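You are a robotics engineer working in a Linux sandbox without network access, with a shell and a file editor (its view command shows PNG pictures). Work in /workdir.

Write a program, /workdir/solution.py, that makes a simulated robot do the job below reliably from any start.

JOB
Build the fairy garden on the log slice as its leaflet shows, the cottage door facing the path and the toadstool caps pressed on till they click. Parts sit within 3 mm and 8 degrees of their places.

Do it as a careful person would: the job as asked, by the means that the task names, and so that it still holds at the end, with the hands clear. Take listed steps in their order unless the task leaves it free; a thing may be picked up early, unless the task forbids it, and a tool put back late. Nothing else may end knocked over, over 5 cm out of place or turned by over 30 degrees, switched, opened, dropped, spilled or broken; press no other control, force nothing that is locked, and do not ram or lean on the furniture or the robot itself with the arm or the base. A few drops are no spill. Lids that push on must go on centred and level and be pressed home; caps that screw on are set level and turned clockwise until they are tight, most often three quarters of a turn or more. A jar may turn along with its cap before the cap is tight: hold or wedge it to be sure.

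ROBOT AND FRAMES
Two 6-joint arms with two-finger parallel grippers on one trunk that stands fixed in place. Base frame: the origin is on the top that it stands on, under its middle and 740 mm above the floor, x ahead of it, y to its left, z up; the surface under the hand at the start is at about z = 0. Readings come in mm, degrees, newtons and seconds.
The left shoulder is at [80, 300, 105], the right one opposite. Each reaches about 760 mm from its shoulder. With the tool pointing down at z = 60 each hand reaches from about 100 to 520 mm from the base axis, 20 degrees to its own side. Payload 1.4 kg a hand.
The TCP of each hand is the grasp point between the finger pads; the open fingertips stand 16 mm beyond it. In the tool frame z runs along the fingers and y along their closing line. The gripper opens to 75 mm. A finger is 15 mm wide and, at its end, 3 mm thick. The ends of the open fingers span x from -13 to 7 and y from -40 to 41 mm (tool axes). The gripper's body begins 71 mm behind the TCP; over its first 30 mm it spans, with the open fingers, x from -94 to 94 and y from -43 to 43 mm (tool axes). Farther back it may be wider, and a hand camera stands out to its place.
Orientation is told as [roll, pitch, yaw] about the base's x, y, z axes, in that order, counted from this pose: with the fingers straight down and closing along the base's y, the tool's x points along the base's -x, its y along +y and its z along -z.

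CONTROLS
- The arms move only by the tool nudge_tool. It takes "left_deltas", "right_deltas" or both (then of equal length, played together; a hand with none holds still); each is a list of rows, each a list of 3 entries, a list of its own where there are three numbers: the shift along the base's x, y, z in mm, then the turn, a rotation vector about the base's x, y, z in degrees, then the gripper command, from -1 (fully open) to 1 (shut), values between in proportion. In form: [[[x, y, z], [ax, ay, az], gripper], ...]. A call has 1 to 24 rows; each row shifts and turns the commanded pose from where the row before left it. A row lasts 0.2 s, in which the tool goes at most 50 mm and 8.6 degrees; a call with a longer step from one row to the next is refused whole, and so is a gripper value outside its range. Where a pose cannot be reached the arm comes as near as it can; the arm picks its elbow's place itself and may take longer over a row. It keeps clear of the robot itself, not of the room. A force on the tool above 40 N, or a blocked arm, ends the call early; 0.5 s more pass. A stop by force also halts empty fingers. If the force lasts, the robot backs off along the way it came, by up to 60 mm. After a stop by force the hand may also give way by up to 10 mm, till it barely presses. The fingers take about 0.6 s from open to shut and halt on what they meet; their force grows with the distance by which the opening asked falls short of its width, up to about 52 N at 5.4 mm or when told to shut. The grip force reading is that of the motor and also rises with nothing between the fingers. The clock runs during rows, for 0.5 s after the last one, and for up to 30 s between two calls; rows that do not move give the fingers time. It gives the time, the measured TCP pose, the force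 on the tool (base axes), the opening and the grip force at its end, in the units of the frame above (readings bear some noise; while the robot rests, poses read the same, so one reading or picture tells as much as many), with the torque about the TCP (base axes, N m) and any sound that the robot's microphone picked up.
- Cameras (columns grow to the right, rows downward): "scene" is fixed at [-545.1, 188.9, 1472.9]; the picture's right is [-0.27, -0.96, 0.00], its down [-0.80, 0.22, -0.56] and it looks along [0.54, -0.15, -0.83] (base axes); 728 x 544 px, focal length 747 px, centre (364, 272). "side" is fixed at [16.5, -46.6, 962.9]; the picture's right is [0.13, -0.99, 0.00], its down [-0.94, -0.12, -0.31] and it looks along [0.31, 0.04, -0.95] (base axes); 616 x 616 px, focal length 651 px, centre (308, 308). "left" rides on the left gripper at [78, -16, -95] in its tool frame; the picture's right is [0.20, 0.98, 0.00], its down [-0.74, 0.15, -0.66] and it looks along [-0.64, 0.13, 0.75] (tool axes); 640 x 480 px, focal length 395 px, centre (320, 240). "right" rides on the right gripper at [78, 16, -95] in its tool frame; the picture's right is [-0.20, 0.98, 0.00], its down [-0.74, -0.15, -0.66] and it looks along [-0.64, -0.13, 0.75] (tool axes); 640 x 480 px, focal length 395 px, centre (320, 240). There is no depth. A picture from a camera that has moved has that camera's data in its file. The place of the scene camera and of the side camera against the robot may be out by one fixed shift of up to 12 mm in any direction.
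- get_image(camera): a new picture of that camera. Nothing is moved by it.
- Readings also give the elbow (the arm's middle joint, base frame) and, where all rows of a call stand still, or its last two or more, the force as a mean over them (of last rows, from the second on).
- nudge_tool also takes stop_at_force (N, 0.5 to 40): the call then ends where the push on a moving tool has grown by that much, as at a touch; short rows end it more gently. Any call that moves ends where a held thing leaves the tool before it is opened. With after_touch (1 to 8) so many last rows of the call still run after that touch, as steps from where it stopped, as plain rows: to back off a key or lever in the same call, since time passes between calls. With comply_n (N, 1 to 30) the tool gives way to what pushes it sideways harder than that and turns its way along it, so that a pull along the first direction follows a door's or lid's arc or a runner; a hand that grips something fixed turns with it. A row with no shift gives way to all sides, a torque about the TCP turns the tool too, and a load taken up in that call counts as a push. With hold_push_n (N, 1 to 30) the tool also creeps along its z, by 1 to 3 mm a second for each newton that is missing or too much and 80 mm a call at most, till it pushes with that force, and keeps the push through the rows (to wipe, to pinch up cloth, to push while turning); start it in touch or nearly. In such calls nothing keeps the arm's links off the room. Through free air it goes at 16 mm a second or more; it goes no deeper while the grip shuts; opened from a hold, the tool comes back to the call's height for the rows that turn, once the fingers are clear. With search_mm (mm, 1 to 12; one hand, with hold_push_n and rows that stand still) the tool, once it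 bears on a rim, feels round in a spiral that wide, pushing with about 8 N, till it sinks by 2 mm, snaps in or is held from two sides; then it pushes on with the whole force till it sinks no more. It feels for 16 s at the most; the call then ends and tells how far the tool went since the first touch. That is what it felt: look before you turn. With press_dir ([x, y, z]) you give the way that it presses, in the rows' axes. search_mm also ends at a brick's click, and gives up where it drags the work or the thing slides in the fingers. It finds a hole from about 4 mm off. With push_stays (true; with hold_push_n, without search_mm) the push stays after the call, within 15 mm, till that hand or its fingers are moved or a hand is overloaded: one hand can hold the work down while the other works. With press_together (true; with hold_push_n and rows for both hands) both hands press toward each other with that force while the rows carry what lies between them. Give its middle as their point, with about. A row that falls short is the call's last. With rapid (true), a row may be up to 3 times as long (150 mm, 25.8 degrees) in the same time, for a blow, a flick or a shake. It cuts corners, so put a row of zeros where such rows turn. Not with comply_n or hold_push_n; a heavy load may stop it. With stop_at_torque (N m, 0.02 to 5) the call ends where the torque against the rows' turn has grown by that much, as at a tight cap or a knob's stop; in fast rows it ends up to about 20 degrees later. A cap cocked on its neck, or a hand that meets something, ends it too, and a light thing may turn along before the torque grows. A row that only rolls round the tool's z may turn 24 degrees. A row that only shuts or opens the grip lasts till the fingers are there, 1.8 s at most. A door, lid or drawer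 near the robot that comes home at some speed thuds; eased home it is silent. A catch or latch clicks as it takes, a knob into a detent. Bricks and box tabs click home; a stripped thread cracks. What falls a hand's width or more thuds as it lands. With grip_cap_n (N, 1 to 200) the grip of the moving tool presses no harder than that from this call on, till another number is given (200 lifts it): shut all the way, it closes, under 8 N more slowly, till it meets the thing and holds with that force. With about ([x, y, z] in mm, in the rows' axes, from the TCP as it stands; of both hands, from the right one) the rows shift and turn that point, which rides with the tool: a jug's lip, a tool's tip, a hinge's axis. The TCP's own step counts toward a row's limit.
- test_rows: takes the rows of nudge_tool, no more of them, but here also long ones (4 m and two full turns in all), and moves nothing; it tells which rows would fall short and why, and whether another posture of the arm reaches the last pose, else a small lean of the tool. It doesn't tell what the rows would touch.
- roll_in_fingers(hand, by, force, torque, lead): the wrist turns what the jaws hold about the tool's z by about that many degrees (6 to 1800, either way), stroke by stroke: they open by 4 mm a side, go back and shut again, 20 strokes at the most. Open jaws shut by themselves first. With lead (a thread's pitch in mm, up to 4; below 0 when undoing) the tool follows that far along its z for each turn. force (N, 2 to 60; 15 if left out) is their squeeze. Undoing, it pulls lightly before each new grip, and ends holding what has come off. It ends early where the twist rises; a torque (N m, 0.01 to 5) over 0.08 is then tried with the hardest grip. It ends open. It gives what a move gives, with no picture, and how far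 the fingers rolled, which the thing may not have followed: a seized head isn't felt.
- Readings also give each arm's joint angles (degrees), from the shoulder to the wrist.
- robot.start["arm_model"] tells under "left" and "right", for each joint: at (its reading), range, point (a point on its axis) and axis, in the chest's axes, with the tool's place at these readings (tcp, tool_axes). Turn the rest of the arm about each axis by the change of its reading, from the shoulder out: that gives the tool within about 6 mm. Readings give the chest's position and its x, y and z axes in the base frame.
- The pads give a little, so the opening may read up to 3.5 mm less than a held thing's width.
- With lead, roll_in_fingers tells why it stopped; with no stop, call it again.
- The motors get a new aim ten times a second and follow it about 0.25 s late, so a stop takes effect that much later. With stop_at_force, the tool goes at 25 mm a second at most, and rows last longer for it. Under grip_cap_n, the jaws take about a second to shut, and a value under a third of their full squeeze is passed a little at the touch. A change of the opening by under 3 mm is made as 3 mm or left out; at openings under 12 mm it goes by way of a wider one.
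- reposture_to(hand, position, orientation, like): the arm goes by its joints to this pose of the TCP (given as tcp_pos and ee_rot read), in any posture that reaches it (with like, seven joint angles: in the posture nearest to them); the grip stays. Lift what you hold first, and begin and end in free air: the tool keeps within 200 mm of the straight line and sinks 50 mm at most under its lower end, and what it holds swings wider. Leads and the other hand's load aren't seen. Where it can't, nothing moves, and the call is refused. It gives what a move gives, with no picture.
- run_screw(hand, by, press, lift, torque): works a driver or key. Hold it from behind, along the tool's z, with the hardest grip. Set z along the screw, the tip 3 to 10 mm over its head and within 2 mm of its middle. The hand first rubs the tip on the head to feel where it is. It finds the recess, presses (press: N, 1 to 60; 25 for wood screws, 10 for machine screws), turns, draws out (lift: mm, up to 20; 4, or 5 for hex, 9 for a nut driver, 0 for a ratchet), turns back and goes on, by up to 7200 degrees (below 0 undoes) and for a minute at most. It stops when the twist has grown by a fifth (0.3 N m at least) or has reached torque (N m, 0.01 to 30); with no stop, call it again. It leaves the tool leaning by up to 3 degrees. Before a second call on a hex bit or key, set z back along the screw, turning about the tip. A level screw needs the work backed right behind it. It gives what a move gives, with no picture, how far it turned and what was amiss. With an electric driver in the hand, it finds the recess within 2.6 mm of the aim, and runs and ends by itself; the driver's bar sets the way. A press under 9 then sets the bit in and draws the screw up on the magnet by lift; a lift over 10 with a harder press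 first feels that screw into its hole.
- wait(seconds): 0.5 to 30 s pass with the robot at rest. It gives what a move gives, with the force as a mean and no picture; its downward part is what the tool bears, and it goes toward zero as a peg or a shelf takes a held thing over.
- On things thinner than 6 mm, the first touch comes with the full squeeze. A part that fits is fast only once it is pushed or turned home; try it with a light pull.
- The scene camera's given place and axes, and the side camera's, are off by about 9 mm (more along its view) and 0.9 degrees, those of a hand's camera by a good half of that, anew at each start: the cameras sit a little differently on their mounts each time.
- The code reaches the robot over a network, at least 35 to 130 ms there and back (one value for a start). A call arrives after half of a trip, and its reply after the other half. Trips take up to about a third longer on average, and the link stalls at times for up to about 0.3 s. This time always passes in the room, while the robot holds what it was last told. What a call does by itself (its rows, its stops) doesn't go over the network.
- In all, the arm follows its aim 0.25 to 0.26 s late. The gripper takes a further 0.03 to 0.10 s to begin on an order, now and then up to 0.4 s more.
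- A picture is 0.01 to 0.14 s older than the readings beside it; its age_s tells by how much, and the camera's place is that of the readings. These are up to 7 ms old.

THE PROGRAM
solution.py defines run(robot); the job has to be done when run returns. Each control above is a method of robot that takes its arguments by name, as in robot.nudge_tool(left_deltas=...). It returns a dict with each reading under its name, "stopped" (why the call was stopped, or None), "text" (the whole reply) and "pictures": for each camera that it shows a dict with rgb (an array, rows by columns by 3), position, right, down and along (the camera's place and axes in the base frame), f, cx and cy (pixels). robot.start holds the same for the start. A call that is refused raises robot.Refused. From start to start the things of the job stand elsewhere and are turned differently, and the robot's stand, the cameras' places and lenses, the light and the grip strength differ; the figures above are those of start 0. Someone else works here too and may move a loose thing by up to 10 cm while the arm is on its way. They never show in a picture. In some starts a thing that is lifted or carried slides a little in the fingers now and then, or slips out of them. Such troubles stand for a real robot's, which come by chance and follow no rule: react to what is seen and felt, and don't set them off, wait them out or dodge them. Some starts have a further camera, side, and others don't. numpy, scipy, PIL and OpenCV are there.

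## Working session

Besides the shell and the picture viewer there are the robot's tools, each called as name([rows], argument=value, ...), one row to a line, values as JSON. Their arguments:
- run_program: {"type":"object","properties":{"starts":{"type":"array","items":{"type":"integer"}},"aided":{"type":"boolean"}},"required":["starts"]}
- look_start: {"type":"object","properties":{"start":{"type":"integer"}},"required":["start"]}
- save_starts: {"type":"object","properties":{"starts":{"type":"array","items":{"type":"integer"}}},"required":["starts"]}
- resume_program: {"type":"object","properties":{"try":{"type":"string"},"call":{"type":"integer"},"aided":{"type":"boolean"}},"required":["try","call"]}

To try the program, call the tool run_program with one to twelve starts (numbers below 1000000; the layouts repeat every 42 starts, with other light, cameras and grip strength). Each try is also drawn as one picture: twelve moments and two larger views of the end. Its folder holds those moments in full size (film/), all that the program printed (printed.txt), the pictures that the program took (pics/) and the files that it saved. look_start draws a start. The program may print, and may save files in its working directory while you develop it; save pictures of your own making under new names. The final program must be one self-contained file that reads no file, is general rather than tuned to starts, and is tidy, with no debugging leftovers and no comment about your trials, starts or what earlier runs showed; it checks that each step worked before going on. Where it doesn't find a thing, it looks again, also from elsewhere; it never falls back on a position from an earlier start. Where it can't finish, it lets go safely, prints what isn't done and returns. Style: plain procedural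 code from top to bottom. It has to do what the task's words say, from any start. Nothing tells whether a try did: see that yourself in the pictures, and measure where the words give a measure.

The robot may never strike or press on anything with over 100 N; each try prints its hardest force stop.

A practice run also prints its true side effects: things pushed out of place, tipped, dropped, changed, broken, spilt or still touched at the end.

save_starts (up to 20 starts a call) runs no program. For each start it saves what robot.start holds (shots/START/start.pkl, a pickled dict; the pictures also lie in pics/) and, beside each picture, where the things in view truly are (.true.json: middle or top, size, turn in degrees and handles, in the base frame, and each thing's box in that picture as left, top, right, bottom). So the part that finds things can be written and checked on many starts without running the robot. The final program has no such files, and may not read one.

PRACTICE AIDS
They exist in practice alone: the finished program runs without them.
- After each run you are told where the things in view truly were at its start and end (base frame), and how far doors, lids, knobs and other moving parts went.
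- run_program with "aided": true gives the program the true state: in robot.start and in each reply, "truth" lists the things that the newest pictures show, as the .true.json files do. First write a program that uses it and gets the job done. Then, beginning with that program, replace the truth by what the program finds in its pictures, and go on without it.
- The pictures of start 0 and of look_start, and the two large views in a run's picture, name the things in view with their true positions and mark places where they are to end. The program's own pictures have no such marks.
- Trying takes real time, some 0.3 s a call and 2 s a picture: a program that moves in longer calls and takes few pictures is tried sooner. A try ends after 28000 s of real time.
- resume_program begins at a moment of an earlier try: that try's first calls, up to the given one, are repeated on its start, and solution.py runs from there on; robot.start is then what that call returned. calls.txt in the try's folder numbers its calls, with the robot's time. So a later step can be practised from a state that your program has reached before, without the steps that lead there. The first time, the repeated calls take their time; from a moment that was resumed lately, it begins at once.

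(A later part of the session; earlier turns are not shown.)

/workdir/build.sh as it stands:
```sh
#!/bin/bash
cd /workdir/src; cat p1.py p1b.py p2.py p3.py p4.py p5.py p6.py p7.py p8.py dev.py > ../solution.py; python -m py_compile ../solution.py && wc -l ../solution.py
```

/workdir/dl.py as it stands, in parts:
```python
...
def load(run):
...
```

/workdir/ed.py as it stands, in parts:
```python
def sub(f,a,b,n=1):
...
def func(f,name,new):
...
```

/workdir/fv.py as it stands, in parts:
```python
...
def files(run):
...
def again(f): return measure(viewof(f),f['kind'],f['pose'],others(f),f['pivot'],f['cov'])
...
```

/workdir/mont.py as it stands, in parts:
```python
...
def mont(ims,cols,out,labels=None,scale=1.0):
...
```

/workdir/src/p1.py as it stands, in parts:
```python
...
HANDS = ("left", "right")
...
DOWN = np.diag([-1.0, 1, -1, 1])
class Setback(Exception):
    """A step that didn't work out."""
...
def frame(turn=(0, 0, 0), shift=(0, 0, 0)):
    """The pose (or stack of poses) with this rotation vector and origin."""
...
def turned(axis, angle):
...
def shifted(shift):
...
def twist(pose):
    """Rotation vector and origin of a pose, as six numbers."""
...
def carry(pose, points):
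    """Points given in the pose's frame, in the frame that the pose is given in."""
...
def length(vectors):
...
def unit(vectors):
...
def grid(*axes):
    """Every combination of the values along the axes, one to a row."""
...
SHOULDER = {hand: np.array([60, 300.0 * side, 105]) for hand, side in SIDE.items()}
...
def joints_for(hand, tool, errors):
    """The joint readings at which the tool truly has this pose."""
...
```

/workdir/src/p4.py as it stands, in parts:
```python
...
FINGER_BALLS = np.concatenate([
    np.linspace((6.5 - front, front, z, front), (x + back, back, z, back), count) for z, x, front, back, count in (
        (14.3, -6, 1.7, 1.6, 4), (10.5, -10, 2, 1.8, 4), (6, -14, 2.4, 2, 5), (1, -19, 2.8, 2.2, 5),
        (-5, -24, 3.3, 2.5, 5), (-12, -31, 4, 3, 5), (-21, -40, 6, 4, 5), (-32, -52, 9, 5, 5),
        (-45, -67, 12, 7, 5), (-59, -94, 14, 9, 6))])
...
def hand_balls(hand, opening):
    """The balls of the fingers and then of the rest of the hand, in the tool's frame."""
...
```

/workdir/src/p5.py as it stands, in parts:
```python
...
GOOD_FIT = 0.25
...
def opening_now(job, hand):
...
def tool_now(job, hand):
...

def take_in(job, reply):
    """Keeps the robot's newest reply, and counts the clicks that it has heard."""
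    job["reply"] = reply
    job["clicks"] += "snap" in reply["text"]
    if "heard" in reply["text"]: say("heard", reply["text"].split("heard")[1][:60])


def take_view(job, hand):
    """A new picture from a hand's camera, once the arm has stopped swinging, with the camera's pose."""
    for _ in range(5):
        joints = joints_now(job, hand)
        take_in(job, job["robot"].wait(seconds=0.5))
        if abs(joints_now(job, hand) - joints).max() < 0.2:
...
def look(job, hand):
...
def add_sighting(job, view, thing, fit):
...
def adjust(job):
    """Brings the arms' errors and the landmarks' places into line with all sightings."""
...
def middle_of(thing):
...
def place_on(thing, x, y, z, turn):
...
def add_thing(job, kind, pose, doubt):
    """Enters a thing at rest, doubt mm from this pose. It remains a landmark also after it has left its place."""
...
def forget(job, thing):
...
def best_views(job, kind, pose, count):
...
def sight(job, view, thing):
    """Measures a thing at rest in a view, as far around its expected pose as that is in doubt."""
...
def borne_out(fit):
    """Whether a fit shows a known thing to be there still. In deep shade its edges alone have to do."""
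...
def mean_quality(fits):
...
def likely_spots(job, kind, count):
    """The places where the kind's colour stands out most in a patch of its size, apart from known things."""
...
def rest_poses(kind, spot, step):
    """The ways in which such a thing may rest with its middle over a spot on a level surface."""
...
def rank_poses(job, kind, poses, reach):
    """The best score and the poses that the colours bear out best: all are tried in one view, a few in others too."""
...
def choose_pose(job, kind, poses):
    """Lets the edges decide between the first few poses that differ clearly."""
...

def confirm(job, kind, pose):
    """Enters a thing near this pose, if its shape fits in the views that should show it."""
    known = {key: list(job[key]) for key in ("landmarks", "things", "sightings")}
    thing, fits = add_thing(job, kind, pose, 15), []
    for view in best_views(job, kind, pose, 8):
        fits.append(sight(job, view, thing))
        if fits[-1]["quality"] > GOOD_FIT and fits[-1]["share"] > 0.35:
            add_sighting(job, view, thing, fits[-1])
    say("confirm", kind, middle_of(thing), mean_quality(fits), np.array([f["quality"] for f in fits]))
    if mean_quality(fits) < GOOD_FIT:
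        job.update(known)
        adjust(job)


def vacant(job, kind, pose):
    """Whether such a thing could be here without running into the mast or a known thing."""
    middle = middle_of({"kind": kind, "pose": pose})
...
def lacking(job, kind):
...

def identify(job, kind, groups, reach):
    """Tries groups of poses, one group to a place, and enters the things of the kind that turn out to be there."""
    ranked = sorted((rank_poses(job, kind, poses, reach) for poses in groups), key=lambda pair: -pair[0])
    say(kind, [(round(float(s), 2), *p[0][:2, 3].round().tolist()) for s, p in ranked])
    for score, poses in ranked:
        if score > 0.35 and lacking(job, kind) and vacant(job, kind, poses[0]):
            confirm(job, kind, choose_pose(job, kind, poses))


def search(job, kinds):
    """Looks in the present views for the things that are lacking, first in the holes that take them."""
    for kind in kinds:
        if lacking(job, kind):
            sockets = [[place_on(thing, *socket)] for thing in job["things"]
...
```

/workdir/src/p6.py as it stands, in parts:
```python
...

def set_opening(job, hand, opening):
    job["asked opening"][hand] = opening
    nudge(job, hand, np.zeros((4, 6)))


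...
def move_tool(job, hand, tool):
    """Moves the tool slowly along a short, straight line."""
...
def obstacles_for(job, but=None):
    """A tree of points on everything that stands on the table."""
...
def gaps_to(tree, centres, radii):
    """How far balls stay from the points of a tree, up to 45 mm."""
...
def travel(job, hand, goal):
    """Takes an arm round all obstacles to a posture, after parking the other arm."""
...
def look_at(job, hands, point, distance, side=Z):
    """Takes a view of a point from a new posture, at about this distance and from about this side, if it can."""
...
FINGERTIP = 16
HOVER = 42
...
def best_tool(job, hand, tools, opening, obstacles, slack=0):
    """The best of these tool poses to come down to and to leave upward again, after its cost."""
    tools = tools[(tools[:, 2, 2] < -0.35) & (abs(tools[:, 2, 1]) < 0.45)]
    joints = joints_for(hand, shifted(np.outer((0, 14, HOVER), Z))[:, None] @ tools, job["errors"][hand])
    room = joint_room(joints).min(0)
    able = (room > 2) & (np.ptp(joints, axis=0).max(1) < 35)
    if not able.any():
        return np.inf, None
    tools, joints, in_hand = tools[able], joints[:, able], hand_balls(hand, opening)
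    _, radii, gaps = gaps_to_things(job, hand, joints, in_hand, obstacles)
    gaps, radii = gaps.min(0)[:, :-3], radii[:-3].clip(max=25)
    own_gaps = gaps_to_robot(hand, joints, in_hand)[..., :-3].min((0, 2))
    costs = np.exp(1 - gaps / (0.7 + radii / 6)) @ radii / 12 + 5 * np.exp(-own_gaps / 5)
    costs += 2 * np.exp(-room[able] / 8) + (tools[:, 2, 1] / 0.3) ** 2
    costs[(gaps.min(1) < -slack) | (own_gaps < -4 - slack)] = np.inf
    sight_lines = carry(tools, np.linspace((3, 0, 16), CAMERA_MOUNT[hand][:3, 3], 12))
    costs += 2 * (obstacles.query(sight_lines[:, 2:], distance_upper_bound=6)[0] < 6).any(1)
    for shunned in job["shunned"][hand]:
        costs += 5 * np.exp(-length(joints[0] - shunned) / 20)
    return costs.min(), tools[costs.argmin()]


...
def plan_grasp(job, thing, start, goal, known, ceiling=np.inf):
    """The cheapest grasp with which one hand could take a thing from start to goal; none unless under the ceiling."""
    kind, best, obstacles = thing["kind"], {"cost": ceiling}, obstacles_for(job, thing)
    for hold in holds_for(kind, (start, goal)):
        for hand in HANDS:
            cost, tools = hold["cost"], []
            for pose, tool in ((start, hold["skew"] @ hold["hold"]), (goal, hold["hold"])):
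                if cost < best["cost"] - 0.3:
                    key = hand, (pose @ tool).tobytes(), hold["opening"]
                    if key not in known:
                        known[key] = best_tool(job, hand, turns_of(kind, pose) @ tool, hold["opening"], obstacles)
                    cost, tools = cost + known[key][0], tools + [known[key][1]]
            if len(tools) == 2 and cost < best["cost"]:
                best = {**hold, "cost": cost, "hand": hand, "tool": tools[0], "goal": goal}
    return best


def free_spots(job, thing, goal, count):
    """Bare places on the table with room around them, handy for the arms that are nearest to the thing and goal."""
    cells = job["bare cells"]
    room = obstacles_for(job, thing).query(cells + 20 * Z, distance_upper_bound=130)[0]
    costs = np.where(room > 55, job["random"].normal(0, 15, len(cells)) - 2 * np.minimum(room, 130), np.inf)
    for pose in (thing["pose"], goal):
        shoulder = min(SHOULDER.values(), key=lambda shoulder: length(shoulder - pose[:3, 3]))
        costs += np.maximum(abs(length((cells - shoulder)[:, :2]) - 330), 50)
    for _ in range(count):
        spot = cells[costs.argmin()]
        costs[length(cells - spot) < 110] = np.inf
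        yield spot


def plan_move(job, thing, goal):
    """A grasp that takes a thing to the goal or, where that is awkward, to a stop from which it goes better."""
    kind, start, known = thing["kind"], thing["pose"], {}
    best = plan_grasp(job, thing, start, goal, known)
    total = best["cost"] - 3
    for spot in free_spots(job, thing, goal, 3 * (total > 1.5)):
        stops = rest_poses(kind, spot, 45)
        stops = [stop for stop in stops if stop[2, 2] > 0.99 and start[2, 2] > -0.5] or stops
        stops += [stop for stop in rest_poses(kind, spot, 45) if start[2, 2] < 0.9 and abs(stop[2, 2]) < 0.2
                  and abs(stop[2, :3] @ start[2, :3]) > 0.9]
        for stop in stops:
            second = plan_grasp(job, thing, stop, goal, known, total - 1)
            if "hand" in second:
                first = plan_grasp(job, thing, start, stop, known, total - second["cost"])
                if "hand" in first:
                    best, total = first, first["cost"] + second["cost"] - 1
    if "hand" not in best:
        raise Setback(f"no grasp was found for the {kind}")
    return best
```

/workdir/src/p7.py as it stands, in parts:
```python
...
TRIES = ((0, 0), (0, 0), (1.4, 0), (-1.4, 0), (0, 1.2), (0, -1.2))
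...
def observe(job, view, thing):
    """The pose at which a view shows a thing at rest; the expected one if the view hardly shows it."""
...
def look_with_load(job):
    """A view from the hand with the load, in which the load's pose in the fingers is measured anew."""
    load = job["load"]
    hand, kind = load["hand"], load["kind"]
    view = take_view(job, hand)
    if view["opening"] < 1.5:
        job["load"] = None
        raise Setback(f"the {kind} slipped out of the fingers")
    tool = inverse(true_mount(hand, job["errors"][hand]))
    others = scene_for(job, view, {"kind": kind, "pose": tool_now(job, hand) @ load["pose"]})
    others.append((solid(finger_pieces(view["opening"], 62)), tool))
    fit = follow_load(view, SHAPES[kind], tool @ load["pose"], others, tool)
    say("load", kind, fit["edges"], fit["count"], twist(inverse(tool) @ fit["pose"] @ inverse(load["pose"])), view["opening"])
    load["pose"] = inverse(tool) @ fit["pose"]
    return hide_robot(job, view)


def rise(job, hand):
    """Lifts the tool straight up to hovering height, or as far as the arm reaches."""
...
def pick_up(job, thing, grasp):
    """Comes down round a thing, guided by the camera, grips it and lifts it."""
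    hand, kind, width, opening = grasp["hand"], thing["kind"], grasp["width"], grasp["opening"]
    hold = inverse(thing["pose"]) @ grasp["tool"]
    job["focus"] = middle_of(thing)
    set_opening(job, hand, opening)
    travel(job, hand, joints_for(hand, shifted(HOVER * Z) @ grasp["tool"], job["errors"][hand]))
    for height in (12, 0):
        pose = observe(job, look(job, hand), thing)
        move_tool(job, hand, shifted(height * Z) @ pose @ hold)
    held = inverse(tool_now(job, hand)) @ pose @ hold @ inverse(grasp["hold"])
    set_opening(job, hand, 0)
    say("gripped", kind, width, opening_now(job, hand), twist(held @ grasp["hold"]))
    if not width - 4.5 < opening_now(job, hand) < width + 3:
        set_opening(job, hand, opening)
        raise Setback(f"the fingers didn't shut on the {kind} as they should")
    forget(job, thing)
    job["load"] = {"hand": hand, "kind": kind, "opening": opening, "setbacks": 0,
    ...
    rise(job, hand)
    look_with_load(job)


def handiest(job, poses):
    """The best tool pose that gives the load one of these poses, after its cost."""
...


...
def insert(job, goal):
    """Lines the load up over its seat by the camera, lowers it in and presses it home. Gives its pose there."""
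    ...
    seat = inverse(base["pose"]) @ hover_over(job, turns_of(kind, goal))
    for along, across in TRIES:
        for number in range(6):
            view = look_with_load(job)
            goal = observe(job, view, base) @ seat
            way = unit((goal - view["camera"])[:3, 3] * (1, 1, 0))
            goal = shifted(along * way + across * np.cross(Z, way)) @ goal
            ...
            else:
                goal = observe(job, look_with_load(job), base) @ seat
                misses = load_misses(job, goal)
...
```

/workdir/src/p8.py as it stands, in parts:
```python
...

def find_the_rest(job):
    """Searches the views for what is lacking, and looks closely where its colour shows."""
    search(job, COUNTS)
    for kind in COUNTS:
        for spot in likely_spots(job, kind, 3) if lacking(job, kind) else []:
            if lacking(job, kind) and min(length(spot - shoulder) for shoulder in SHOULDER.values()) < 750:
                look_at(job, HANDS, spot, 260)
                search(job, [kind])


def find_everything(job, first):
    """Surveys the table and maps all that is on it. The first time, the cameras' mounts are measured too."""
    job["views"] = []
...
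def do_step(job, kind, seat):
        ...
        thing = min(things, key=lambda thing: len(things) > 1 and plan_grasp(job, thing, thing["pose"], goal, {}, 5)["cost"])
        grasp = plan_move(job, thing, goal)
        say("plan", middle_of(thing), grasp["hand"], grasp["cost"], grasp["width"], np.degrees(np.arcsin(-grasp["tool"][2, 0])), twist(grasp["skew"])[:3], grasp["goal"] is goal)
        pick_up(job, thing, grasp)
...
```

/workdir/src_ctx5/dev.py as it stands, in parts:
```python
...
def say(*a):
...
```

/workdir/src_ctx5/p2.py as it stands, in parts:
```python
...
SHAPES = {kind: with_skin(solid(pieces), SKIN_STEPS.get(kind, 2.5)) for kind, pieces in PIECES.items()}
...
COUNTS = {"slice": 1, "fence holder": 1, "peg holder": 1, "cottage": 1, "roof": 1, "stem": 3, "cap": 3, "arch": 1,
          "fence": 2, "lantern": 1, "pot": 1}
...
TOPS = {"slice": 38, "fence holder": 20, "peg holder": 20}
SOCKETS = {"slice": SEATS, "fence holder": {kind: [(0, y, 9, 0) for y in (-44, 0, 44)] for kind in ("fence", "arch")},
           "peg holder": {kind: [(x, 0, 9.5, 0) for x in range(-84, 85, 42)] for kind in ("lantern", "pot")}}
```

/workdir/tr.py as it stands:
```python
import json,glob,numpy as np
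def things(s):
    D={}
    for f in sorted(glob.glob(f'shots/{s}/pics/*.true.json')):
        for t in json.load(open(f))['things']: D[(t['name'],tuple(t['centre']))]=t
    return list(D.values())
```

```bash
cd /workdir && cat > cf.py <<'EOF'
"""confirm statistics against truth"""
import sys,glob,re,pickle,numpy as np,ast
NAME={'slice':'log slice','cottage':'fairy cottage','roof':'cottage roof','pot':'chimney pot','lantern':'toy lantern','stem':'toadstool stem','fence':'picket fence','arch':'rose arch','cap':'toadstool cap','fence holder':'fence holder','peg holder':'peg holder'}
rows=[]
for run in sys.argv[1:]:
  for d in sorted(glob.glob(f'runs/{run}_start*')):
    st,log=pickle.load(open(d+'/log.pkl','rb'))
    T=[(0,t) for t in st.get('truth',[])]+[(i,t) for i,(n,kw,r) in enumerate(log) if isinstance(r,dict) for t in r.get('truth',[])]
    for l in open(d+'/say.txt'):
        m=re.match(r'(\d+) \S+ confirm ([a-z ]+) (\[.*?\]) (\S+) (\[.*\])',l)
        if not m: continue
        i=int(m[1]); k=m[2]; p=np.array(eval(m[3])); q=float(m[4]); qs=eval(m[5])
        c=[np.linalg.norm(np.array(t['middle'])[:2]-p[:2]) for j,t in T if t['name']==NAME[k] and i-90<j<=i and 'middle' in t]
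        rows.append((d[5:],i,k,min(c,default=999),q,qs,p))
good=[r for r in rows if r[3]<22]; bad=[r for r in rows if r[3]>=22]
print(len(good),len(bad))
print('true, lowest'); [print(r[0],r[1],r[2],round(r[3]),r[4],r[5]) for r in sorted(good,key=lambda r:r[4])[:25]]
print('false, highest'); [print(r[0],r[1],r[2],round(r[3]),r[4],r[5],r[6].round()) for r in sorted(bad,key=lambda r:-r[4])[:25]]
print('true few views'); [print(r[0],r[1],r[2],round(r[3]),r[4],r[5]) for r in good if sum(np.array(r[5])>.25)<2]
EOF
python -c "
import pickle
st,log=pickle.load(open('runs/017_start1/log.pkl','rb')); print(st['truth'][0]); print(log[198][2]['text'], log[198][2].keys())"; python cf.py 014 015 017
```

```text
{'name': 'log slice', 'centre': [304.0, 60.0, 23.0], 'size': [240.0, 240.0, 45.0], 'yaw': -140.0, 'tilt': 0, 'foot_top_z': [0.0, 45.0]}
time_s: 304.7
left_tcp_pos: [413.1, 86.6, 139.2]
left_ee_rot: [-2.0, -21.1, -36.3]
left_contact_force: [-0.2, 0.1, -1.1]
left_torque: [0.0, 0.0, 0.01]
left_grip_width: 0.0
left_gripper_force: 44.0
left_joint angles: [30.1, 21.7, 0.0, 75.4, 62.1, 85.8, -5.9]
left_elbow: [162.1, 241.1, 350.0]
right_tcp_pos: [220.7, -359.3, 286.0]
right_ee_rot: [0.5, -40.2, -20.2]
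right_contact_force: [0.1, 0.3, 0.0]
right_torque: [-0.02, 0.0, -0.02]
right_grip_width: 64.1
right_gripper_force: 0.0
right_joint angles: [-21.2, -34.8, 0.0, 94.3, 80.3, 88.9, -0.8]
right_elbow: [-61.9, -253.3, 322.0]
left joints allow a turn about the tool's z of: [110.0, -130.0]
chest position: [0.1, 0.0, 104.9]
chest axes: [[1.0, 0.0, 0.0], [0.0, 1.0, 0.0], [0.0, 0.0, 1.0]]
stopped in row 7 (left hand): the held thing left the tool; the commanded pose is now the measured one dict_keys(['stopped', 'text', 'time_s', 'left_tcp_pos', 'left_ee_rot', 'left_contact_force', 'left_torque', 'left_grip_width', 'left_gripper_force', 'left_joint angles', 'left_elbow', 'right_tcp_pos', 'right_ee_rot', 'right_contact_force', 'right_torque', 'right_grip_width', 'right_gripper_force', 'right_joint angles', 'right_elbow', "left joints allow a turn about the tool's z of", 'chest position', 'chest axes', 'stopped in row 7 (left hand)', 'truth', 'pictures'])
0 524
true, lowest
false, highest
017_start15 78 peg holder 999 0.81 [0.85, 0.8, 0.86, 0.8, 0.87] [177. 151.  10.]
015_start1 81 cottage 999 0.79 [0.86, 0.88, 0.73] [ -14. -137.   30.]
017_start1 78 cottage 999 0.77 [0.84, 0.83, 0.77] [ -14. -135.   30.]
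014_start6 79 peg holder 999 0.76 [0.86, 0.86, 0.73, 0.72, 0.84, 0.86, 0.55, 0.66] [182. 314.  10.]
015_start6 81 peg holder 999 0.75 [0.88, 0.86, 0.73, 0.69, 0.83, 0.86, 0.54, 0.7] [182. 314.  10.]
015_start10 80 slice 999 0.74 [0.71, 0.75, 0.75, 0.74, 0.73, 0.74, 0.73, 0.89] [322. -61.  26.]
015_start7 80 slice 999 0.74 [0.74, 0.77, 0.73, 0.74, 0.73, 0.67, 0.73, 0.9] [368. -67.  26.]
017_start0 77 peg holder 999 0.74 [0.82, 0.79, 0.66, 0.77, 0.74, 0.66, 0.85] [85. 31. 10.]
017_start7 81 slice 999 0.74 [0.75, 0.77, 0.73, 0.74, 0.73, 0.67, 0.73, 0.9] [368. -68.  26.]
014_start6 79 slice 999 0.73 [0.73, 0.75, 0.76, 0.66, 0.76, 0.76, 0.75, 0.79] [327.  38.  26.]
015_start0 77 peg holder 999 0.73 [0.84, 0.8, 0.67, 0.71, 0.74, 0.65, 0.78] [86. 32. 10.]
015_start1 81 slice 999 0.73 [0.74, 0.77, 0.71, 0.74, 0.73, 0.75, 0.78, 0.74] [298.  60.  26.]
015_start8 79 slice 999 0.73 [0.75, 0.77, 0.78, 0.74, 0.71, 0.75, 0.75, 0.74] [344.   1.  26.]
017_start10 79 slice 999 0.73 [0.72, 0.75, 0.74, 0.73, 0.74, 0.74, 0.71, 0.83] [321. -61.  26.]
017_start15 78 cottage 999 0.73 [0.81, 0.84, 0.69, 0.59, 0.8, 0.83] [ 161. -277.   30.]
017_start8 78 slice 999 0.73 [0.75, 0.76, 0.76, 0.75, 0.72, 0.72, 0.77, 0.76] [344.   2.  26.]
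015_start11 79 slice 999 0.72 [0.7, 0.74, 0.76, 0.72, 0.73, 0.72, 0.77, 0.72] [243. -86.  26.]
015_start6 81 slice 999 0.72 [0.74, 0.75, 0.75, 0.67, 0.76, 0.75, 0.64, 0.79] [326.  38.  26.]
017_start1 78 slice 999 0.72 [0.75, 0.7, 0.75, 0.76, 0.71, 0.75, 0.77, 0.71] [298.  61.  26.]
017_start15 78 slice 999 0.72 [0.73, 0.73, 0.76, 0.68, 0.72, 0.67, 0.8, 0.87] [ 334. -112.   26.]
015_start1 81 peg holder 999 0.71 [0.67, 0.8, 0.7, 0.8, 0.76, 0.73, 0.55, 0.77] [411. 329.  10.]
015_start2 77 cottage 999 0.71 [0.79, 0.66, 0.68, 0.86] [ 143. -458.   30.]
015_start3 82 peg holder 999 0.71 [0.76, 0.82, 0.63, 0.73, 0.77, 0.59] [125. -35.  10.]
015_start4 82 slice 999 0.71 [0.77, 0.74, 0.74, 0.72, 0.69, 0.69, 0.72, 0.76] [355.  23.  26.]
015_start8 79 cottage 999 0.71 [0.77, 0.71, 0.69, 0.8, 0.78, 0.62] [116.   4.  30.]
true few views
```

```bash
cd /workdir && sed -i "s/t\['middle'\]/t['centre']/; s/'middle' in t/'centre' in t/" cf.py && python cf.py 014 015 017
```

```text
454 70
true, lowest
017_start15 696 cap 6 0.02 [0.2]
017_start15 702 cap 6 0.02 [0.2]
017_start15 845 cap 6 0.02 [0.16]
017_start15 851 cap 6 0.02 [0.16]
017_start15 855 cap 6 0.02 [0.16]
017_start15 845 cap 10 0.13 [0.16]
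017_start15 855 cap 10 0.14 [0.18]
017_start15 851 cap 7 0.2 [0.25]
017_start12 81 arch 11 0.27 [0.32, 0.13, 0.27, 0.24, 0.26, 0.28, 0.33, 0.52]
015_start12 80 arch 13 0.3 [0.28, 0.28, 0.28, 0.26, 0.28, 0.29, 0.33, 0.52]
015_start9 80 arch 13 0.31 [0.32, 0.29, 0.29, 0.16, 0.35, 0.37, 0.42, 0.31]
017_start4 84 arch 13 0.31 [0.34, 0.35, 0.3, 0.3, 0.42, 0.31, 0.28, 0.27]
015_start10 80 arch 8 0.32 [0.27, 0.32, 0.3, 0.28, 0.29, 0.3, 0.52, 0.38]
015_start4 82 arch 10 0.32 [0.33, 0.33, 0.28, 0.44, 0.31, 0.34, 0.28, 0.29]
014_start5 758 fence holder 12 0.34 [0.71, 0.06]
017_start10 79 arch 8 0.34 [0.27, 0.35, 0.31, 0.32, 0.29, 0.3, 0.54, 0.43]
015_start2 77 arch 5 0.35 [0.37, 0.36, 0.33, 0.33, 0.36, 0.38]
015_start4 82 fence 11 0.35 [0.36, 0.35, 0.39, 0.42, 0.25, 0.45, 0.36, 0.31]
017_start2 78 arch 2 0.35 [0.36, 0.38, 0.33, 0.36, 0.36, 0.35]
017_start4 84 fence 13 0.36 [0.4, 0.36, 0.42, 0.41, 0.25, 0.47, 0.32, 0.33]
015_start8 79 arch 3 0.37 [0.33, 0.43, 0.4, 0.35, 0.43, 0.4, 0.39, 0.31]
014_start5 77 fence 9 0.38 [0.47, 0.48, 0.54, 0.27, 0.19, 0.49, 0.33, 0.39]
017_start2 78 fence 2 0.38 [0.44, 0.43, 0.41, 0.32, 0.43, 0.39, 0.33, 0.38]
017_start3 80 arch 6 0.38 [0.39, 0.38, 0.39, 0.41, 0.39, 0.32, 0.5]
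017_start4 84 stem 13 0.38 [0.49, 0.41, 0.3, 0.42, 0.32]
false, highest
017_start1 248 stem 478 0.42 [0.54] [  48. -202.    8.]
017_start1 1306 cap 384 0.32 [0.37] [ 597. -269.   10.]
017_start1 966 stem 607 0.29 [0.37] [ -44. -360.    8.]
017_start15 702 cap 267 0.29 [0.33] [ 647. -232.   10.]
017_start1 1224 cap 293 0.25 [0.31] [ 474. -225.   10.]
017_start15 823 stem 391 0.25 [0.3] [  42. -376.    8.]
017_start15 845 cap 67 0.25 [0.47] [ 450. -196.   10.]
017_start15 851 cap 67 0.25 [0.47] [ 450. -196.   10.]
017_start15 702 cap 257 0.23 [0.26] [649. -50.  10.]
017_start15 722 stem 159 0.22 [0.27, 0.0] [ 535. -134.    8.]
017_start15 737 stem 324 0.22 [0.29] [  61. -210.    8.]
017_start7 81 stem 446 0.21 [0.18, 0.2, 0.21, 0.22, 0.22, 0.24, 0.18, 0.28] [ 443. -281.   44.]
017_start1 957 stem 601 0.2 [0.25] [ -40. -355.    8.]
017_start1 957 stem 609 0.2 [0.26] [  51. -445.    8.]
017_start15 737 stem 154 0.2 [0.27, 0.0, 0.13] [ 529. -112.    8.]
017_start15 743 stem 155 0.2 [0.19, 0.27, 0.0, 0.12] [ 529. -112.    8.]
017_start1 1299 cap 306 0.19 [0.22] [ 461. -241.   10.]
017_start12 81 stem 210 0.19 [0.42, 0.36, 0.1] [ -6. -60.   8.]
017_start15 729 stem 155 0.19 [0.26, 0.0, 0.11] [ 529. -112.    8.]
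017_start7 81 stem 445 0.18 [0.19, 0.12, 0.17, 0.21, 0.15, 0.24, 0.13, 0.27] [ 397. -285.   44.]
017_start7 81 stem 441 0.18 [0.15, 0.16, 0.14, 0.22, 0.17, 0.2, 0.23] [ 441. -277.   44.]
017_start7 81 stem 483 0.18 [0.19, 0.19, 0.17, 0.15, 0.19, 0.23, 0.18, 0.13] [ 407. -322.   44.]
017_start15 722 stem 101 0.17 [0.27, 0.04] [ 477. -147.   46.]
017_start4 84 stem 517 0.17 [0.15, 0.15, 0.23, 0.19, 0.09, 0.34, 0.1, 0.14] [ 514. -191.   44.]
017_start4 84 stem 517 0.17 [0.14, 0.12, 0.23, 0.16, 0.21, 0.08, 0.34, 0.11] [ 515. -191.   44.]
true few views
014_start5 758 fence holder 12 0.34 [0.71, 0.06]
014_start6 393 cap 8 0.58 [0.71]
014_start6 444 cap 9 0.4 [0.56]
015_start3 125 slice 9 0.48 [0.62]
015_start3 125 roof 9 0.48 [0.55]
017_start1 248 pot 3 0.7 [0.81]
017_start1 1281 stem 6 0.4 [0.46]
017_start15 696 cap 6 0.02 [0.2]
017_start15 702 cap 6 0.02 [0.2]
017_start15 845 cap 6 0.02 [0.16]
017_start15 845 cap 10 0.13 [0.16]
017_start15 851 cap 6 0.02 [0.16]
017_start15 851 cap 7 0.2 [0.25]
017_start15 855 cap 6 0.02 [0.16]
017_start15 855 cap 10 0.14 [0.18]
017_start15 861 cap 6 0.51 [0.75, 0.19]
```

```bash
cd /workdir && cat fv.py && python - <<'EOF'
import pickle,numpy as np
F=pickle.load(open('runs/017_start15/fits.pkl','rb'))
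for f in F:
    if f['i']==696 and f['kind'] in('cap',): print(f['call'],f['kind'],round(f['fit']['quality'],2),round(f['fit']['share'],2),round(f['fit']['edges'],2),f['fit']['count'],f['caller'])
EOF
```

```text
"""Recorded fits: fv.py run i,j,k [crop]"""
from off2 import *
import zlib,functools
@functools.lru_cache(64)
def files(run):
    log=pickle.load(open(f'runs/{run}/log.pkl','rb'))[1]
    F=sorted((f for f in glob.glob(f'runs/{run}/pics/*.png') if '/000_' not in f),key=lambda f:int(os.path.basename(f).split('_')[0]))
    return dict(zip([i+1 for i,e in enumerate(log) if e[0]=='get_image'],F))
@functools.lru_cache(8)
def rawview(run,call,focal): return view_of(np.ascontiguousarray(cv2.imread(files(run)[call])[...,::-1]),focal)
def fits_of(run): return [{**f,'run':run} for f in pickle.load(open(f'runs/{run}/fits.pkl','rb'))]
def viewof(f):
    v=rawview(f['run'],f['call'],f['focal']); m=np.unpackbits(np.frombuffer(zlib.decompress(f['mask']),np.uint8)).reshape(480,640)
    return {**v,'bins':np.where(m,HIDDEN,v['bins']).astype(np.uint16),'camera':f['camera']}
def others(f): return [(SHAPES[k] if k in SHAPES else solid(finger_pieces(k,62)),p) for k,p in f['others']]
def again(f): return measure(viewof(f),f['kind'],f['pose'],others(f),f['pivot'],f['cov'])
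def overlay(fs,crop=None,zoom=1):
    v=viewof(fs[-1]); im=v['smooth'].copy(); im[v['bins']==HIDDEN]=im[v['bins']==HIDDEN]*0.85
    P=[visible_edges(viewof(f),SHAPES[f['kind']],f['fit']['pose'],others(f))[1] for f in fs]; x0=y0=0
    if crop:
        c=project(v,carry(fs[0]['fit']['pose'],[SHAPES[fs[0]['kind']]['middle']]))[0]
        x0,y0=int(np.clip(c[0]-crop/2,0,640-crop)),int(np.clip(c[1]-crop/2,0,480-crop)); im=im[y0:y0+crop,x0:x0+crop]
    im=cv2.resize(im,None,fx=zoom,fy=zoom,interpolation=cv2.INTER_CUBIC)
    for p,col in zip(P,[(0,255,255),(255,0,255),(255,255,0),(0,255,0)]*9):
        for u in ((p-(x0,y0)+.5)*zoom).astype(int):
            if 0<=u[0]<im.shape[1] and 0<=u[1]<im.shape[0]: im[u[1]:u[1]+1+(zoom>1),u[0]:u[0]+1+(zoom>1)]=col
    return im
def group(F,i):
    best={}
    for f in F:
        if f['call']==i:
            key=(f['kind'],'sight' in f['caller'] and tuple((f['pose'][:3,3]/20).round()))
            if key not in best or f['fit'].get('quality',1)>best[key]['fit'].get('quality',1): best[key]=f
    return list(best.values())
if __name__=='__main__':
    F=fits_of(sys.argv[1]); idx=[int(x) for x in sys.argv[2].split(',')]; crop=int(sys.argv[3]) if len(sys.argv)>3 else None
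    mont([overlay(group(F,i),crop,max(1,480//crop) if crop else 1) for i in idx],min(len(idx),2 if len(idx)==4 else 3),'v/a.png',idx,1 if crop or len(idx)<5 else .8)
679 cap 0.48 1.0 0.76 111 ['sight', 'take_stock', 'run']
688 cap 0.4 0.45 0.76 46 ['sight', 'take_stock', 'run']
688 cap 0.4 0.89 0.75 81 ['sight', 'take_stock', 'run']
679 cap 0.49 0.9 0.83 83 ['sight', 'take_stock', 'run']
688 cap 0.15 0.5 0.28 60 ['sight', 'take_stock', 'run']
688 cap 0.2 0.02 0.64 25 ['sight', 'confirm', 'identify']
```

```bash
cd /workdir && python - <<'EOF'
from fv import *
mont([cv2.imread(files('017_start15')[i])[...,::-1] for i in (679,688,696)],3,'v/b.png',[679,688,696],.8)
EOF
python fv.py 017_start15 688
```

```text
(no output)
```

View /workdir/v/b.png

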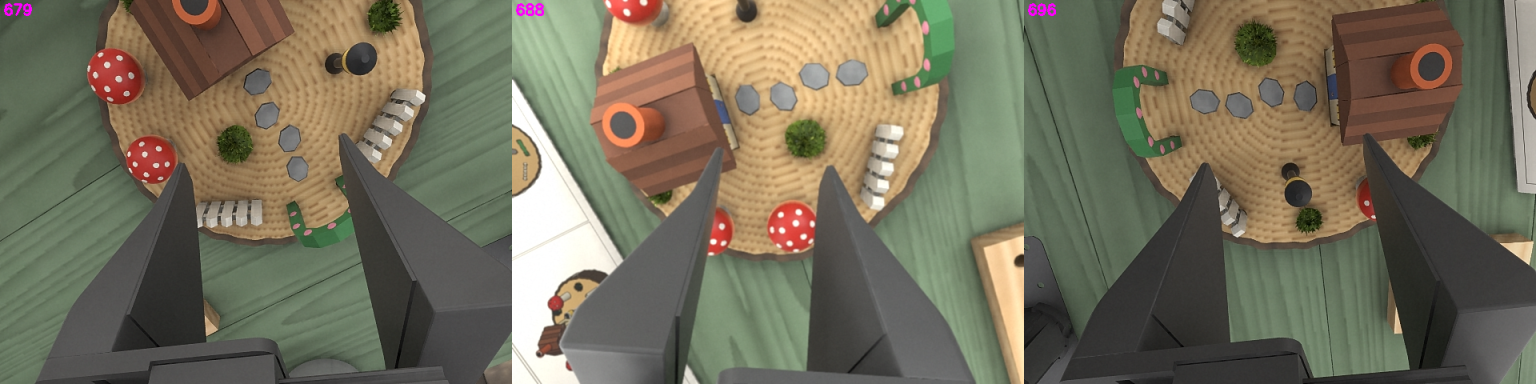

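View /workdir/v/a.png

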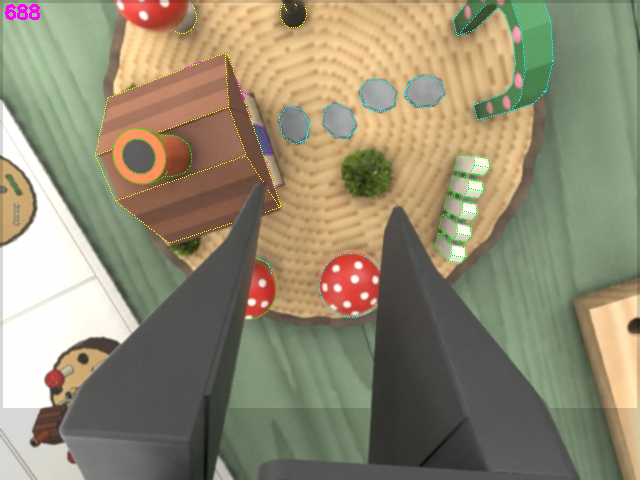

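```bash
cd /workdir && cp -r src src_ctx6 && cat ed.py && cat mock2.py && cat > /tmp/e1.py <<'EOF'
import sys; sys.path.insert(0,'/workdir')
from ed import *
func('p5','take_in','''def take_in(job, reply):
    """Keeps the robot's newest reply, counts the clicks that it has heard, and notices if the load is gone."""
    load = job["load"]
    before = tool_now(job, load["hand"])[:3, 3] if load else None
    job["reply"] = reply
    job["clicks"] += "snap" in reply["text"]
    if "heard" in reply["text"]: say("heard", reply["text"].split("heard")[1][:60])
    if load and opening_now(job, load["hand"]) < 1.5:
        here = tool_now(job, load["hand"])[:3, 3]
        job["load"], job["focus"] = None, (here + unit(before - here) * min(length(before - here), 80)) * (1, 1, 0)
        raise Setback(f"the {load['kind']} slipped out of the fingers")
''')
sub('p7','''    if view["opening"] < 1.5:
        job["load"] = None
        raise Setback(f"the {kind} slipped out of the fingers")
''','')
func('p5','confirm','''def confirm(job, kind, pose):
    """Enters a thing near this pose if its shape fits in the views that should show it, two at the least.

    Gives how well it fits."""
    known = {key: list(job[key]) for key in ("landmarks", "things", "sightings")}
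    thing, fits = add_thing(job, kind, pose, 15), []
    for view in best_views(job, kind, pose, 8):
        fits.append(sight(job, view, thing))
        if fits[-1]["quality"] > GOOD_FIT and fits[-1]["share"] > 0.35:
            add_sighting(job, view, thing, fits[-1])
    say("confirm", kind, middle_of(thing), mean_quality(fits), np.array([f["quality"] for f in fits]))
    if mean_quality(fits) < GOOD_FIT - 0.02 or len(job["sightings"]) < len(known["sightings"]) + 2:
        job.update(known)
        adjust(job)
    return mean_quality(fits)
''')
func('p5','identify','''def identify(job, kind, groups, reach):
    """Tries groups of poses, one group to a place, and enters the things of the kind that turn out to be there.

    Gives the promise and the pose of each place that is worth a closer look."""
    ranked = sorted((rank_poses(job, kind, poses, reach) for poses in groups), key=lambda pair: -pair[0])
    say(kind, [(round(float(s), 2), *p[0][:2, 3].round().tolist()) for s, p in ranked])
    leads = []
    for score, poses in ranked:
        if score > 0.2 and lacking(job, kind) and vacant(job, kind, poses[0]):
            quality = confirm(job, kind, choose_pose(job, kind, poses)) if score > 0.35 else 0.1
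            leads.append((score + 2 * quality, poses[0]))
    return leads
''')
func('p5','search','''def search(job, kind):
    """Looks in the present views for the things of a kind that are lacking, first in the holes that take them.

    Gives the points where there are signs of one still, the most promising first."""
    leads = []
    if lacking(job, kind):
        sockets = [[place_on(thing, *socket)] for thing in job["things"]
                   for socket in SOCKETS.get(thing["kind"], {}).get(kind, [])]
        leads += identify(job, kind, sockets, 5)
    if lacking(job, kind):
        spots = likely_spots(job, kind, lacking(job, kind) + 5)
        groups = [rest_poses(kind, spot, 6 if kind in TOPS else 15) for spot in spots]
        leads += identify(job, kind, groups, max(18, 0.42 * SHAPES[kind]["radius"]))
    return [middle_of({"kind": kind, "pose": pose}) for _, pose in sorted(leads, key=lambda lead: -lead[0])
            if lacking(job, kind) and vacant(job, kind, pose)]
''')
func('p8','find_the_rest','''def find_the_rest(job):
    """Searches the views for what is lacking, and looks closely where there are signs of it."""
    for kind in COUNTS:
        visited = []
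        while True:
            leads = [lead for lead in search(job, kind) if all(length(lead - other) > 40 for other in visited)
                     and min(length(lead - shoulder) for shoulder in SHOULDER.values()) < 800]
            if not leads or len(visited) == 3:
                break
            visited.append(leads[0])
            look_at(job, HANDS, leads[0], 260)
''')
sub('p8','''    search(job, COUNTS)
    if lacking(job, "slice"):''','''    for kind in COUNTS:
        search(job, kind)
    if lacking(job, "slice"):''')
func('p8','take_stock','''def is_gone(job, thing):
    """Whether the views show that a thing has left its place. Where they are in doubt, it is looked at closely."""
    for looks in range(3):
        fits = [sight(job, view, thing) for view in best_views(job, thing["kind"], thing["pose"], 4)]
        fits = [fit for fit in fits if fit["share"] > 0.3]
        if fits: say("stock", thing["kind"], mean_quality(fits), [(round(float(f["quality"]), 2), round(float(f["share"]), 2)) for f in fits])
        if not fits or any(map(borne_out, fits)):
            return False
        if looks == 2 or sum(fit["share"] for fit in fits) > 1.8 and mean_quality(fits) < 0.1:
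            return True
        look_at(job, HANDS, middle_of(thing), 240)


def take_stock(job, point):
    """Looks afresh round a point, forgets the things that are no longer there and searches for them nearby."""
    job["views"] = []
    for _ in range(3):
        look_at(job, HANDS, point, 280)
    for thing in list(job["things"]):
        if is_gone(job, thing):
            reach = SHAPES[thing["kind"]]["radius"] if thing["kind"] in TOPS else 1
            job["things"] = [other for other in job["things"] if length(middle_of(other) - middle_of(thing)) > reach]
    find_the_rest(job)
''')
func('p7','observe','''def observe(job, view, thing, trusted=False):
    """The pose at which a view shows a thing at rest; the expected one if the view is poor and that is trusted."""
    fit = sight(job, view, thing)
    say("observe", thing["kind"], fit["quality"], fit["edges"], fit["share"], fit["count"], fit.get("change"))
    if borne_out(fit):
        add_sighting(job, view, thing, fit)
        return view["camera"] @ fit["pose"]
    if fit["share"] > 0.15 and fit["count"] >= 25 and not trusted:
        raise Setback(f"the {thing['kind']} isn't where it was")
    return thing["pose"]
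''')
sub('p7','''    for along, across in TRIES:
        for number in range(6):
            view = look_with_load(job)
            goal = observe(job, view, base) @ seat
''','''    for tries, (along, across) in enumerate(TRIES):
        for number in range(6):
            view = look_with_load(job)
            goal = observe(job, view, base, tries + number > 0) @ seat
''')
sub('p7','goal = observe(job, look_with_load(job), base) @ seat','goal = observe(job, look_with_load(job), base, True) @ seat')
EOF
python /tmp/e1.py && ./build.sh
```

```text
def sub(f,a,b,n=1):
    s=open('src/'+f+'.py').read(); assert s.count(a)==n,(f,s.count(a),a[:60]); open('src/'+f+'.py','w').write(s.replace(a,b))
def func(f,name,new):
    import re
    s=open('src/'+f+'.py').read(); m=re.search(r'^def '+name+r'\(.*?\n(?=\n\n\S|\Z)',s,re.S|re.M); assert m,name
    open('src/'+f+'.py','w').write(s[:m.start()]+new.lstrip('\n')+s[m.end():])
"""Planner mock from the truth with random arm errors: mock2.py seed layouts..."""
from off2 import *
from tr import things
import off2
f=lambda p:'%s%d%s:%.1f'%(p['hand'][0],np.degrees(np.arcsin(-p['tool'][2,0])),'s'*int(abs(p['skew'][1,2])+abs(p['skew'][0,2])>.1),p['cost']) if p['cost']<1e3 else 'INF'
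def truthjob(s,seed):
    rng=np.random.default_rng(1000*seed+s); R=One(); R.Refused=ValueError; g=np.r_[rng.normal(0,7,2),0]
    job=R.job=dict(robot=R,errors={h:USUAL_ERRORS+ERROR_SPREAD*rng.normal(0,1,24)*(np.arange(24)//3!=5) for h in HANDS},views=[],things=[],load=None,shunned={h:[] for h in HANDS},random=rng,clutter=np.zeros((0,3)))
    for t in things(s):
        if t['name'] not in KIND: continue
        k=KIND[t['name']]; c=np.array(t['centre'])+g
        if t['tilt']>45: P=rest_poses(k,c*(1,1,0),15); P=[p for p in P if abs(p[2,2])<.3]; P=max(P,key=lambda p:p[:2,2]@[np.sin(np.radians(t['yaw'])),-np.cos(np.radians(t['yaw']))])
        else:
            P=frame(t['yaw']*Z,c*(1,1,0)); P[2,3]={'lantern':9.5,'fence':9,'arch':9}.get(k,9.5*(k=='pot' and c[2]>22))
        job['things'].append({'kind':k,'pose':P})
    job['bare cells']=grid(range(100,520,10),range(-600,500,10),[0])
    return job
if __name__=='__main__':
  for s in map(int,sys.argv[2:] or range(42)):
    job=truthjob(s,int(sys.argv[1])); sl=things_of(job,'slice')[0]; out=[]; t0=time.time()
    for kind in SEATS:
        loose=things_of(job,kind)
        for seat in SEATS[kind]:
            goal=place_on(sl,*seat)
            if not loose: continue
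            t=loose.pop(0); t1=time.time(); o=''; at=middle_of(t).round()[:2]
            try:
                for i in range(3):
                    p=plan_move(job,t,goal); o+=' '+f(p)
                    if p['goal'] is goal: break
                    t['pose']=p['goal']; o+=' >'
            except Setback as e: o+=' FAIL'
            if 'F' in o or max(float(x.split(':')[1]) for x in o.split() if ':' in x)>5: out.append(kind[:4]+str(at)+o)
            forget(job,t); job['things'].append({'kind':kind,'pose':goal})
    if out: print(s,'%.0fs'%(time.time()-t0),' | '.join(out),flush=True)
1802 ../solution.py
```

```bash
cd /workdir && cat > /tmp/e2.py <<'EOF'
import sys; sys.path.insert(0,'/workdir')
from ed import *
sub('p6','''    tools = tools[(tools[:, 2, 2] < -0.35) & (abs(tools[:, 2, 1]) < 0.45)]
''','''    tools = tools[(tools[:, 2, 2] < -0.35) & (abs(tools[:, 2, 1]) < (0.45 if opening else 1))]
''')
sub('p6','''+ (tools[:, 2, 1] / 0.3) ** 2
''','''+ (tools[:, 2, 1] / (0.3 if opening else 0.6)) ** 2
''')
sub('p6','''    if "hand" not in best:
        raise Setback(f"no grasp was found for the {kind}")
    return best
''','''    return best


def plan_shove(job, thing):
    """A hand, a pose of its shut fingers behind a thing and a stroke that pushes the thing to a handier place."""
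    middle, obstacles = middle_of(thing) * (1, 1, 0), obstacles_for(job, thing)
    skin, finger = carry(thing["pose"], SHAPES[thing["kind"]]["skin"]), hand_balls("left", 0)[:2 * len(FINGER_BALLS)]
    leans, turns, backs = grid(range(-20, 66, 5), (90, -90), range(10, 70, 3)).T
    tips = frame(np.outer(leans, Y), 5 * Z - np.outer(backs, X)) @ turned(Z, turns) @ DOWN @ shifted(-FINGERTIP * Z)
    options = [(np.inf,)]
    for heading in range(0, 360, 15):
        stroke = 80 * turned(Z, heading)[:3, 0]
        gaps = obstacles.query(skin[::5] + np.linspace(0 * stroke, stroke, 9)[:, None])[0].min(1)
        if gaps.min() < min(gaps[0] - 1, 10) or length(job["bare cells"] - middle - stroke).min() > 30:
            continue
        tools = (frame(heading * Z, middle) @ tips).reshape(-1, 20, 4, 4)
        clear = gaps_to(cKDTree(skin), carry(tools, finger[:, :3]), finger[:, 3]).min(-1) > 5
        for hand in HANDS:
            cost, tool = best_tool(job, hand, tools[range(len(tools)), clear.argmax(1)], 0, obstacles)
            if cost < np.inf:
                cost += best_tool(job, hand, shifted(np.outer((1,), stroke)) @ tool, 0, obstacles)[0]
                cost += best_tool(job, hand, shifted(np.outer((0.5,), stroke)) @ tool, 0, obstacles)[0]
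                cost += abs(length((middle + stroke - SHOULDER[hand])[:2]) - 330) / 8 - min(gaps[-1], 50) / 10
                options.append((cost, hand, tool, stroke))
    cost, *plan = min(options, key=lambda option: option[0])
    if cost == np.inf:
        raise Setback(f"the {thing['kind']} can neither be gripped nor pushed where it is")
    return plan
''')
sub('p7','''def handiest(job, poses):''','''def shove(job, thing):
    """Pushes a thing over the table with the shut fingers, and finds it again."""
    hand, tool, stroke = plan_shove(job, thing)
    say("shove", hand, twist(tool), stroke)
    set_opening(job, hand, 0)
    travel(job, hand, joints_for(hand, shifted(HOVER * Z) @ tool, job["errors"][hand]))
    for height in (12, 0):
        shift = (observe(job, look(job, hand), thing) - thing["pose"])[:3, 3]
        move_tool(job, hand, shifted(shift + height * Z) @ tool)
    move_tool(job, hand, shifted(shift + stroke) @ tool)
    job["focus"] = middle_of(thing) + stroke
    forget(job, thing)
    move_tool(job, hand, shifted(shift + 0.9 * stroke + 6 * Z) @ tool)
    rise(job, hand)


def handiest(job, poses):''')
sub('p7','''    job["focus"] = middle_of(thing)
    set_opening(job, hand, opening)''','''    set_opening(job, hand, opening)''')
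sub('p8','''        grasp = plan_move(job, thing, goal)
''','''        grasp, job["focus"] = plan_move(job, thing, goal), middle_of(thing)
        if "hand" not in grasp:
            shove(job, thing)
            take_stock(job, job["focus"])
            return
''')
s=open('/workdir/mock2.py').read()
s=s.replace("p=plan_move(job,t,goal); o+=' '+f(p)","""p=plan_move(job,t,goal)
                    if 'hand' not in p:
                        h,tool,stroke=plan_shove(job,t); o+=' shove %s lean %d %s'%(h[0],np.degrees(np.arccos(-tool[2,2])),stroke.round()[:2]); t['pose']=shifted(.85*stroke)@t['pose']; continue
                    o+=' '+f(p)""").replace("if 'F' in o or","if 'F' in o or 'shove' in o or")
open('/workdir/mock2.py','w').write(s)
EOF
python /tmp/e2.py && ./build.sh && for seed in 1 2 3; do python mock2.py $seed 17 24 41 21; done
```

```text
1846 ../solution.py
17 4s pot[696. 440.] l50:5.6 | cap[772. 407.] FAIL
24 8s stem[730. 267.] l50:5.7
17 4s pot[698. 452.] l50:5.6 | cap[774. 419.] FAIL
24 8s stem[740. 279.] l53:6.0 | cap[720. 383.] FAIL
17 4s pot[698. 465.] l46s:7.1 | cap[774. 432.] FAIL
24 8s stem[738. 265.] l53:6.0 | cap[718. 369.] FAIL
41 6s arch[ 607. -216.] r65:6.3Traceback (most recent call last):
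  File "/workdir/mock2.py", line 31, in <module>
    h,tool,stroke=plan_shove(job,t); o+=' shove %s lean %d %s'%(h[0],np.degrees(np.arccos(-tool[2,2])),stroke.round()[:2]); t['pose']=shifted(.85*stroke)@t['pose']; continue
                  ~~~~~~~~~~^^^^^^^
  File "src/p6.py", line 349, in plan_shove
    clear = gaps_to(cKDTree(skin), carry(tools, finger[:, :3]), finger[:, 3]).min(-1) > 5
            ~~~~~~~^^^^^^^^^^^^^^^^^^^^^^^^^^^^^^^^^^^^^^^^^^^^^^^^^^^^^^^^^^
  File "src/p6.py", line 79, in gaps_to
    gaps[..., chosen] = tree.query(centres[..., chosen, :], distance_upper_bound=45 + radii[chosen].max())[0]
                                                                                      ~~~~~~~~~~~~~~~~~^^
    return umr_maximum(a, axis, None, out, keepdims, initial, where)
ValueError: zero-size array to reduction operation maximum which has no identity
Traceback (most recent call last):
  File "/workdir/mock2.py", line 31, in <module>
    h,tool,stroke=plan_shove(job,t); o+=' shove %s lean %d %s'%(h[0],np.degrees(np.arccos(-tool[2,2])),stroke.round()[:2]); t['pose']=shifted(.85*stroke)@t['pose']; continue
                  ~~~~~~~~~~^^^^^^^
  File "src/p6.py", line 349, in plan_shove
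    clear = gaps_to(cKDTree(skin), carry(tools, finger[:, :3]), finger[:, 3]).min(-1) > 5
            ~~~~~~~^^^^^^^^^^^^^^^^^^^^^^^^^^^^^^^^^^^^^^^^^^^^^^^^^^^^^^^^^^
  File "src/p6.py", line 79, in gaps_to
    gaps[..., chosen] = tree.query(centres[..., chosen, :], distance_upper_bound=45 + radii[chosen].max())[0]
                                                                                      ~~~~~~~~~~~~~~~~~^^
ValueError: zero-size array to reduction operation maximum which has no identity
```

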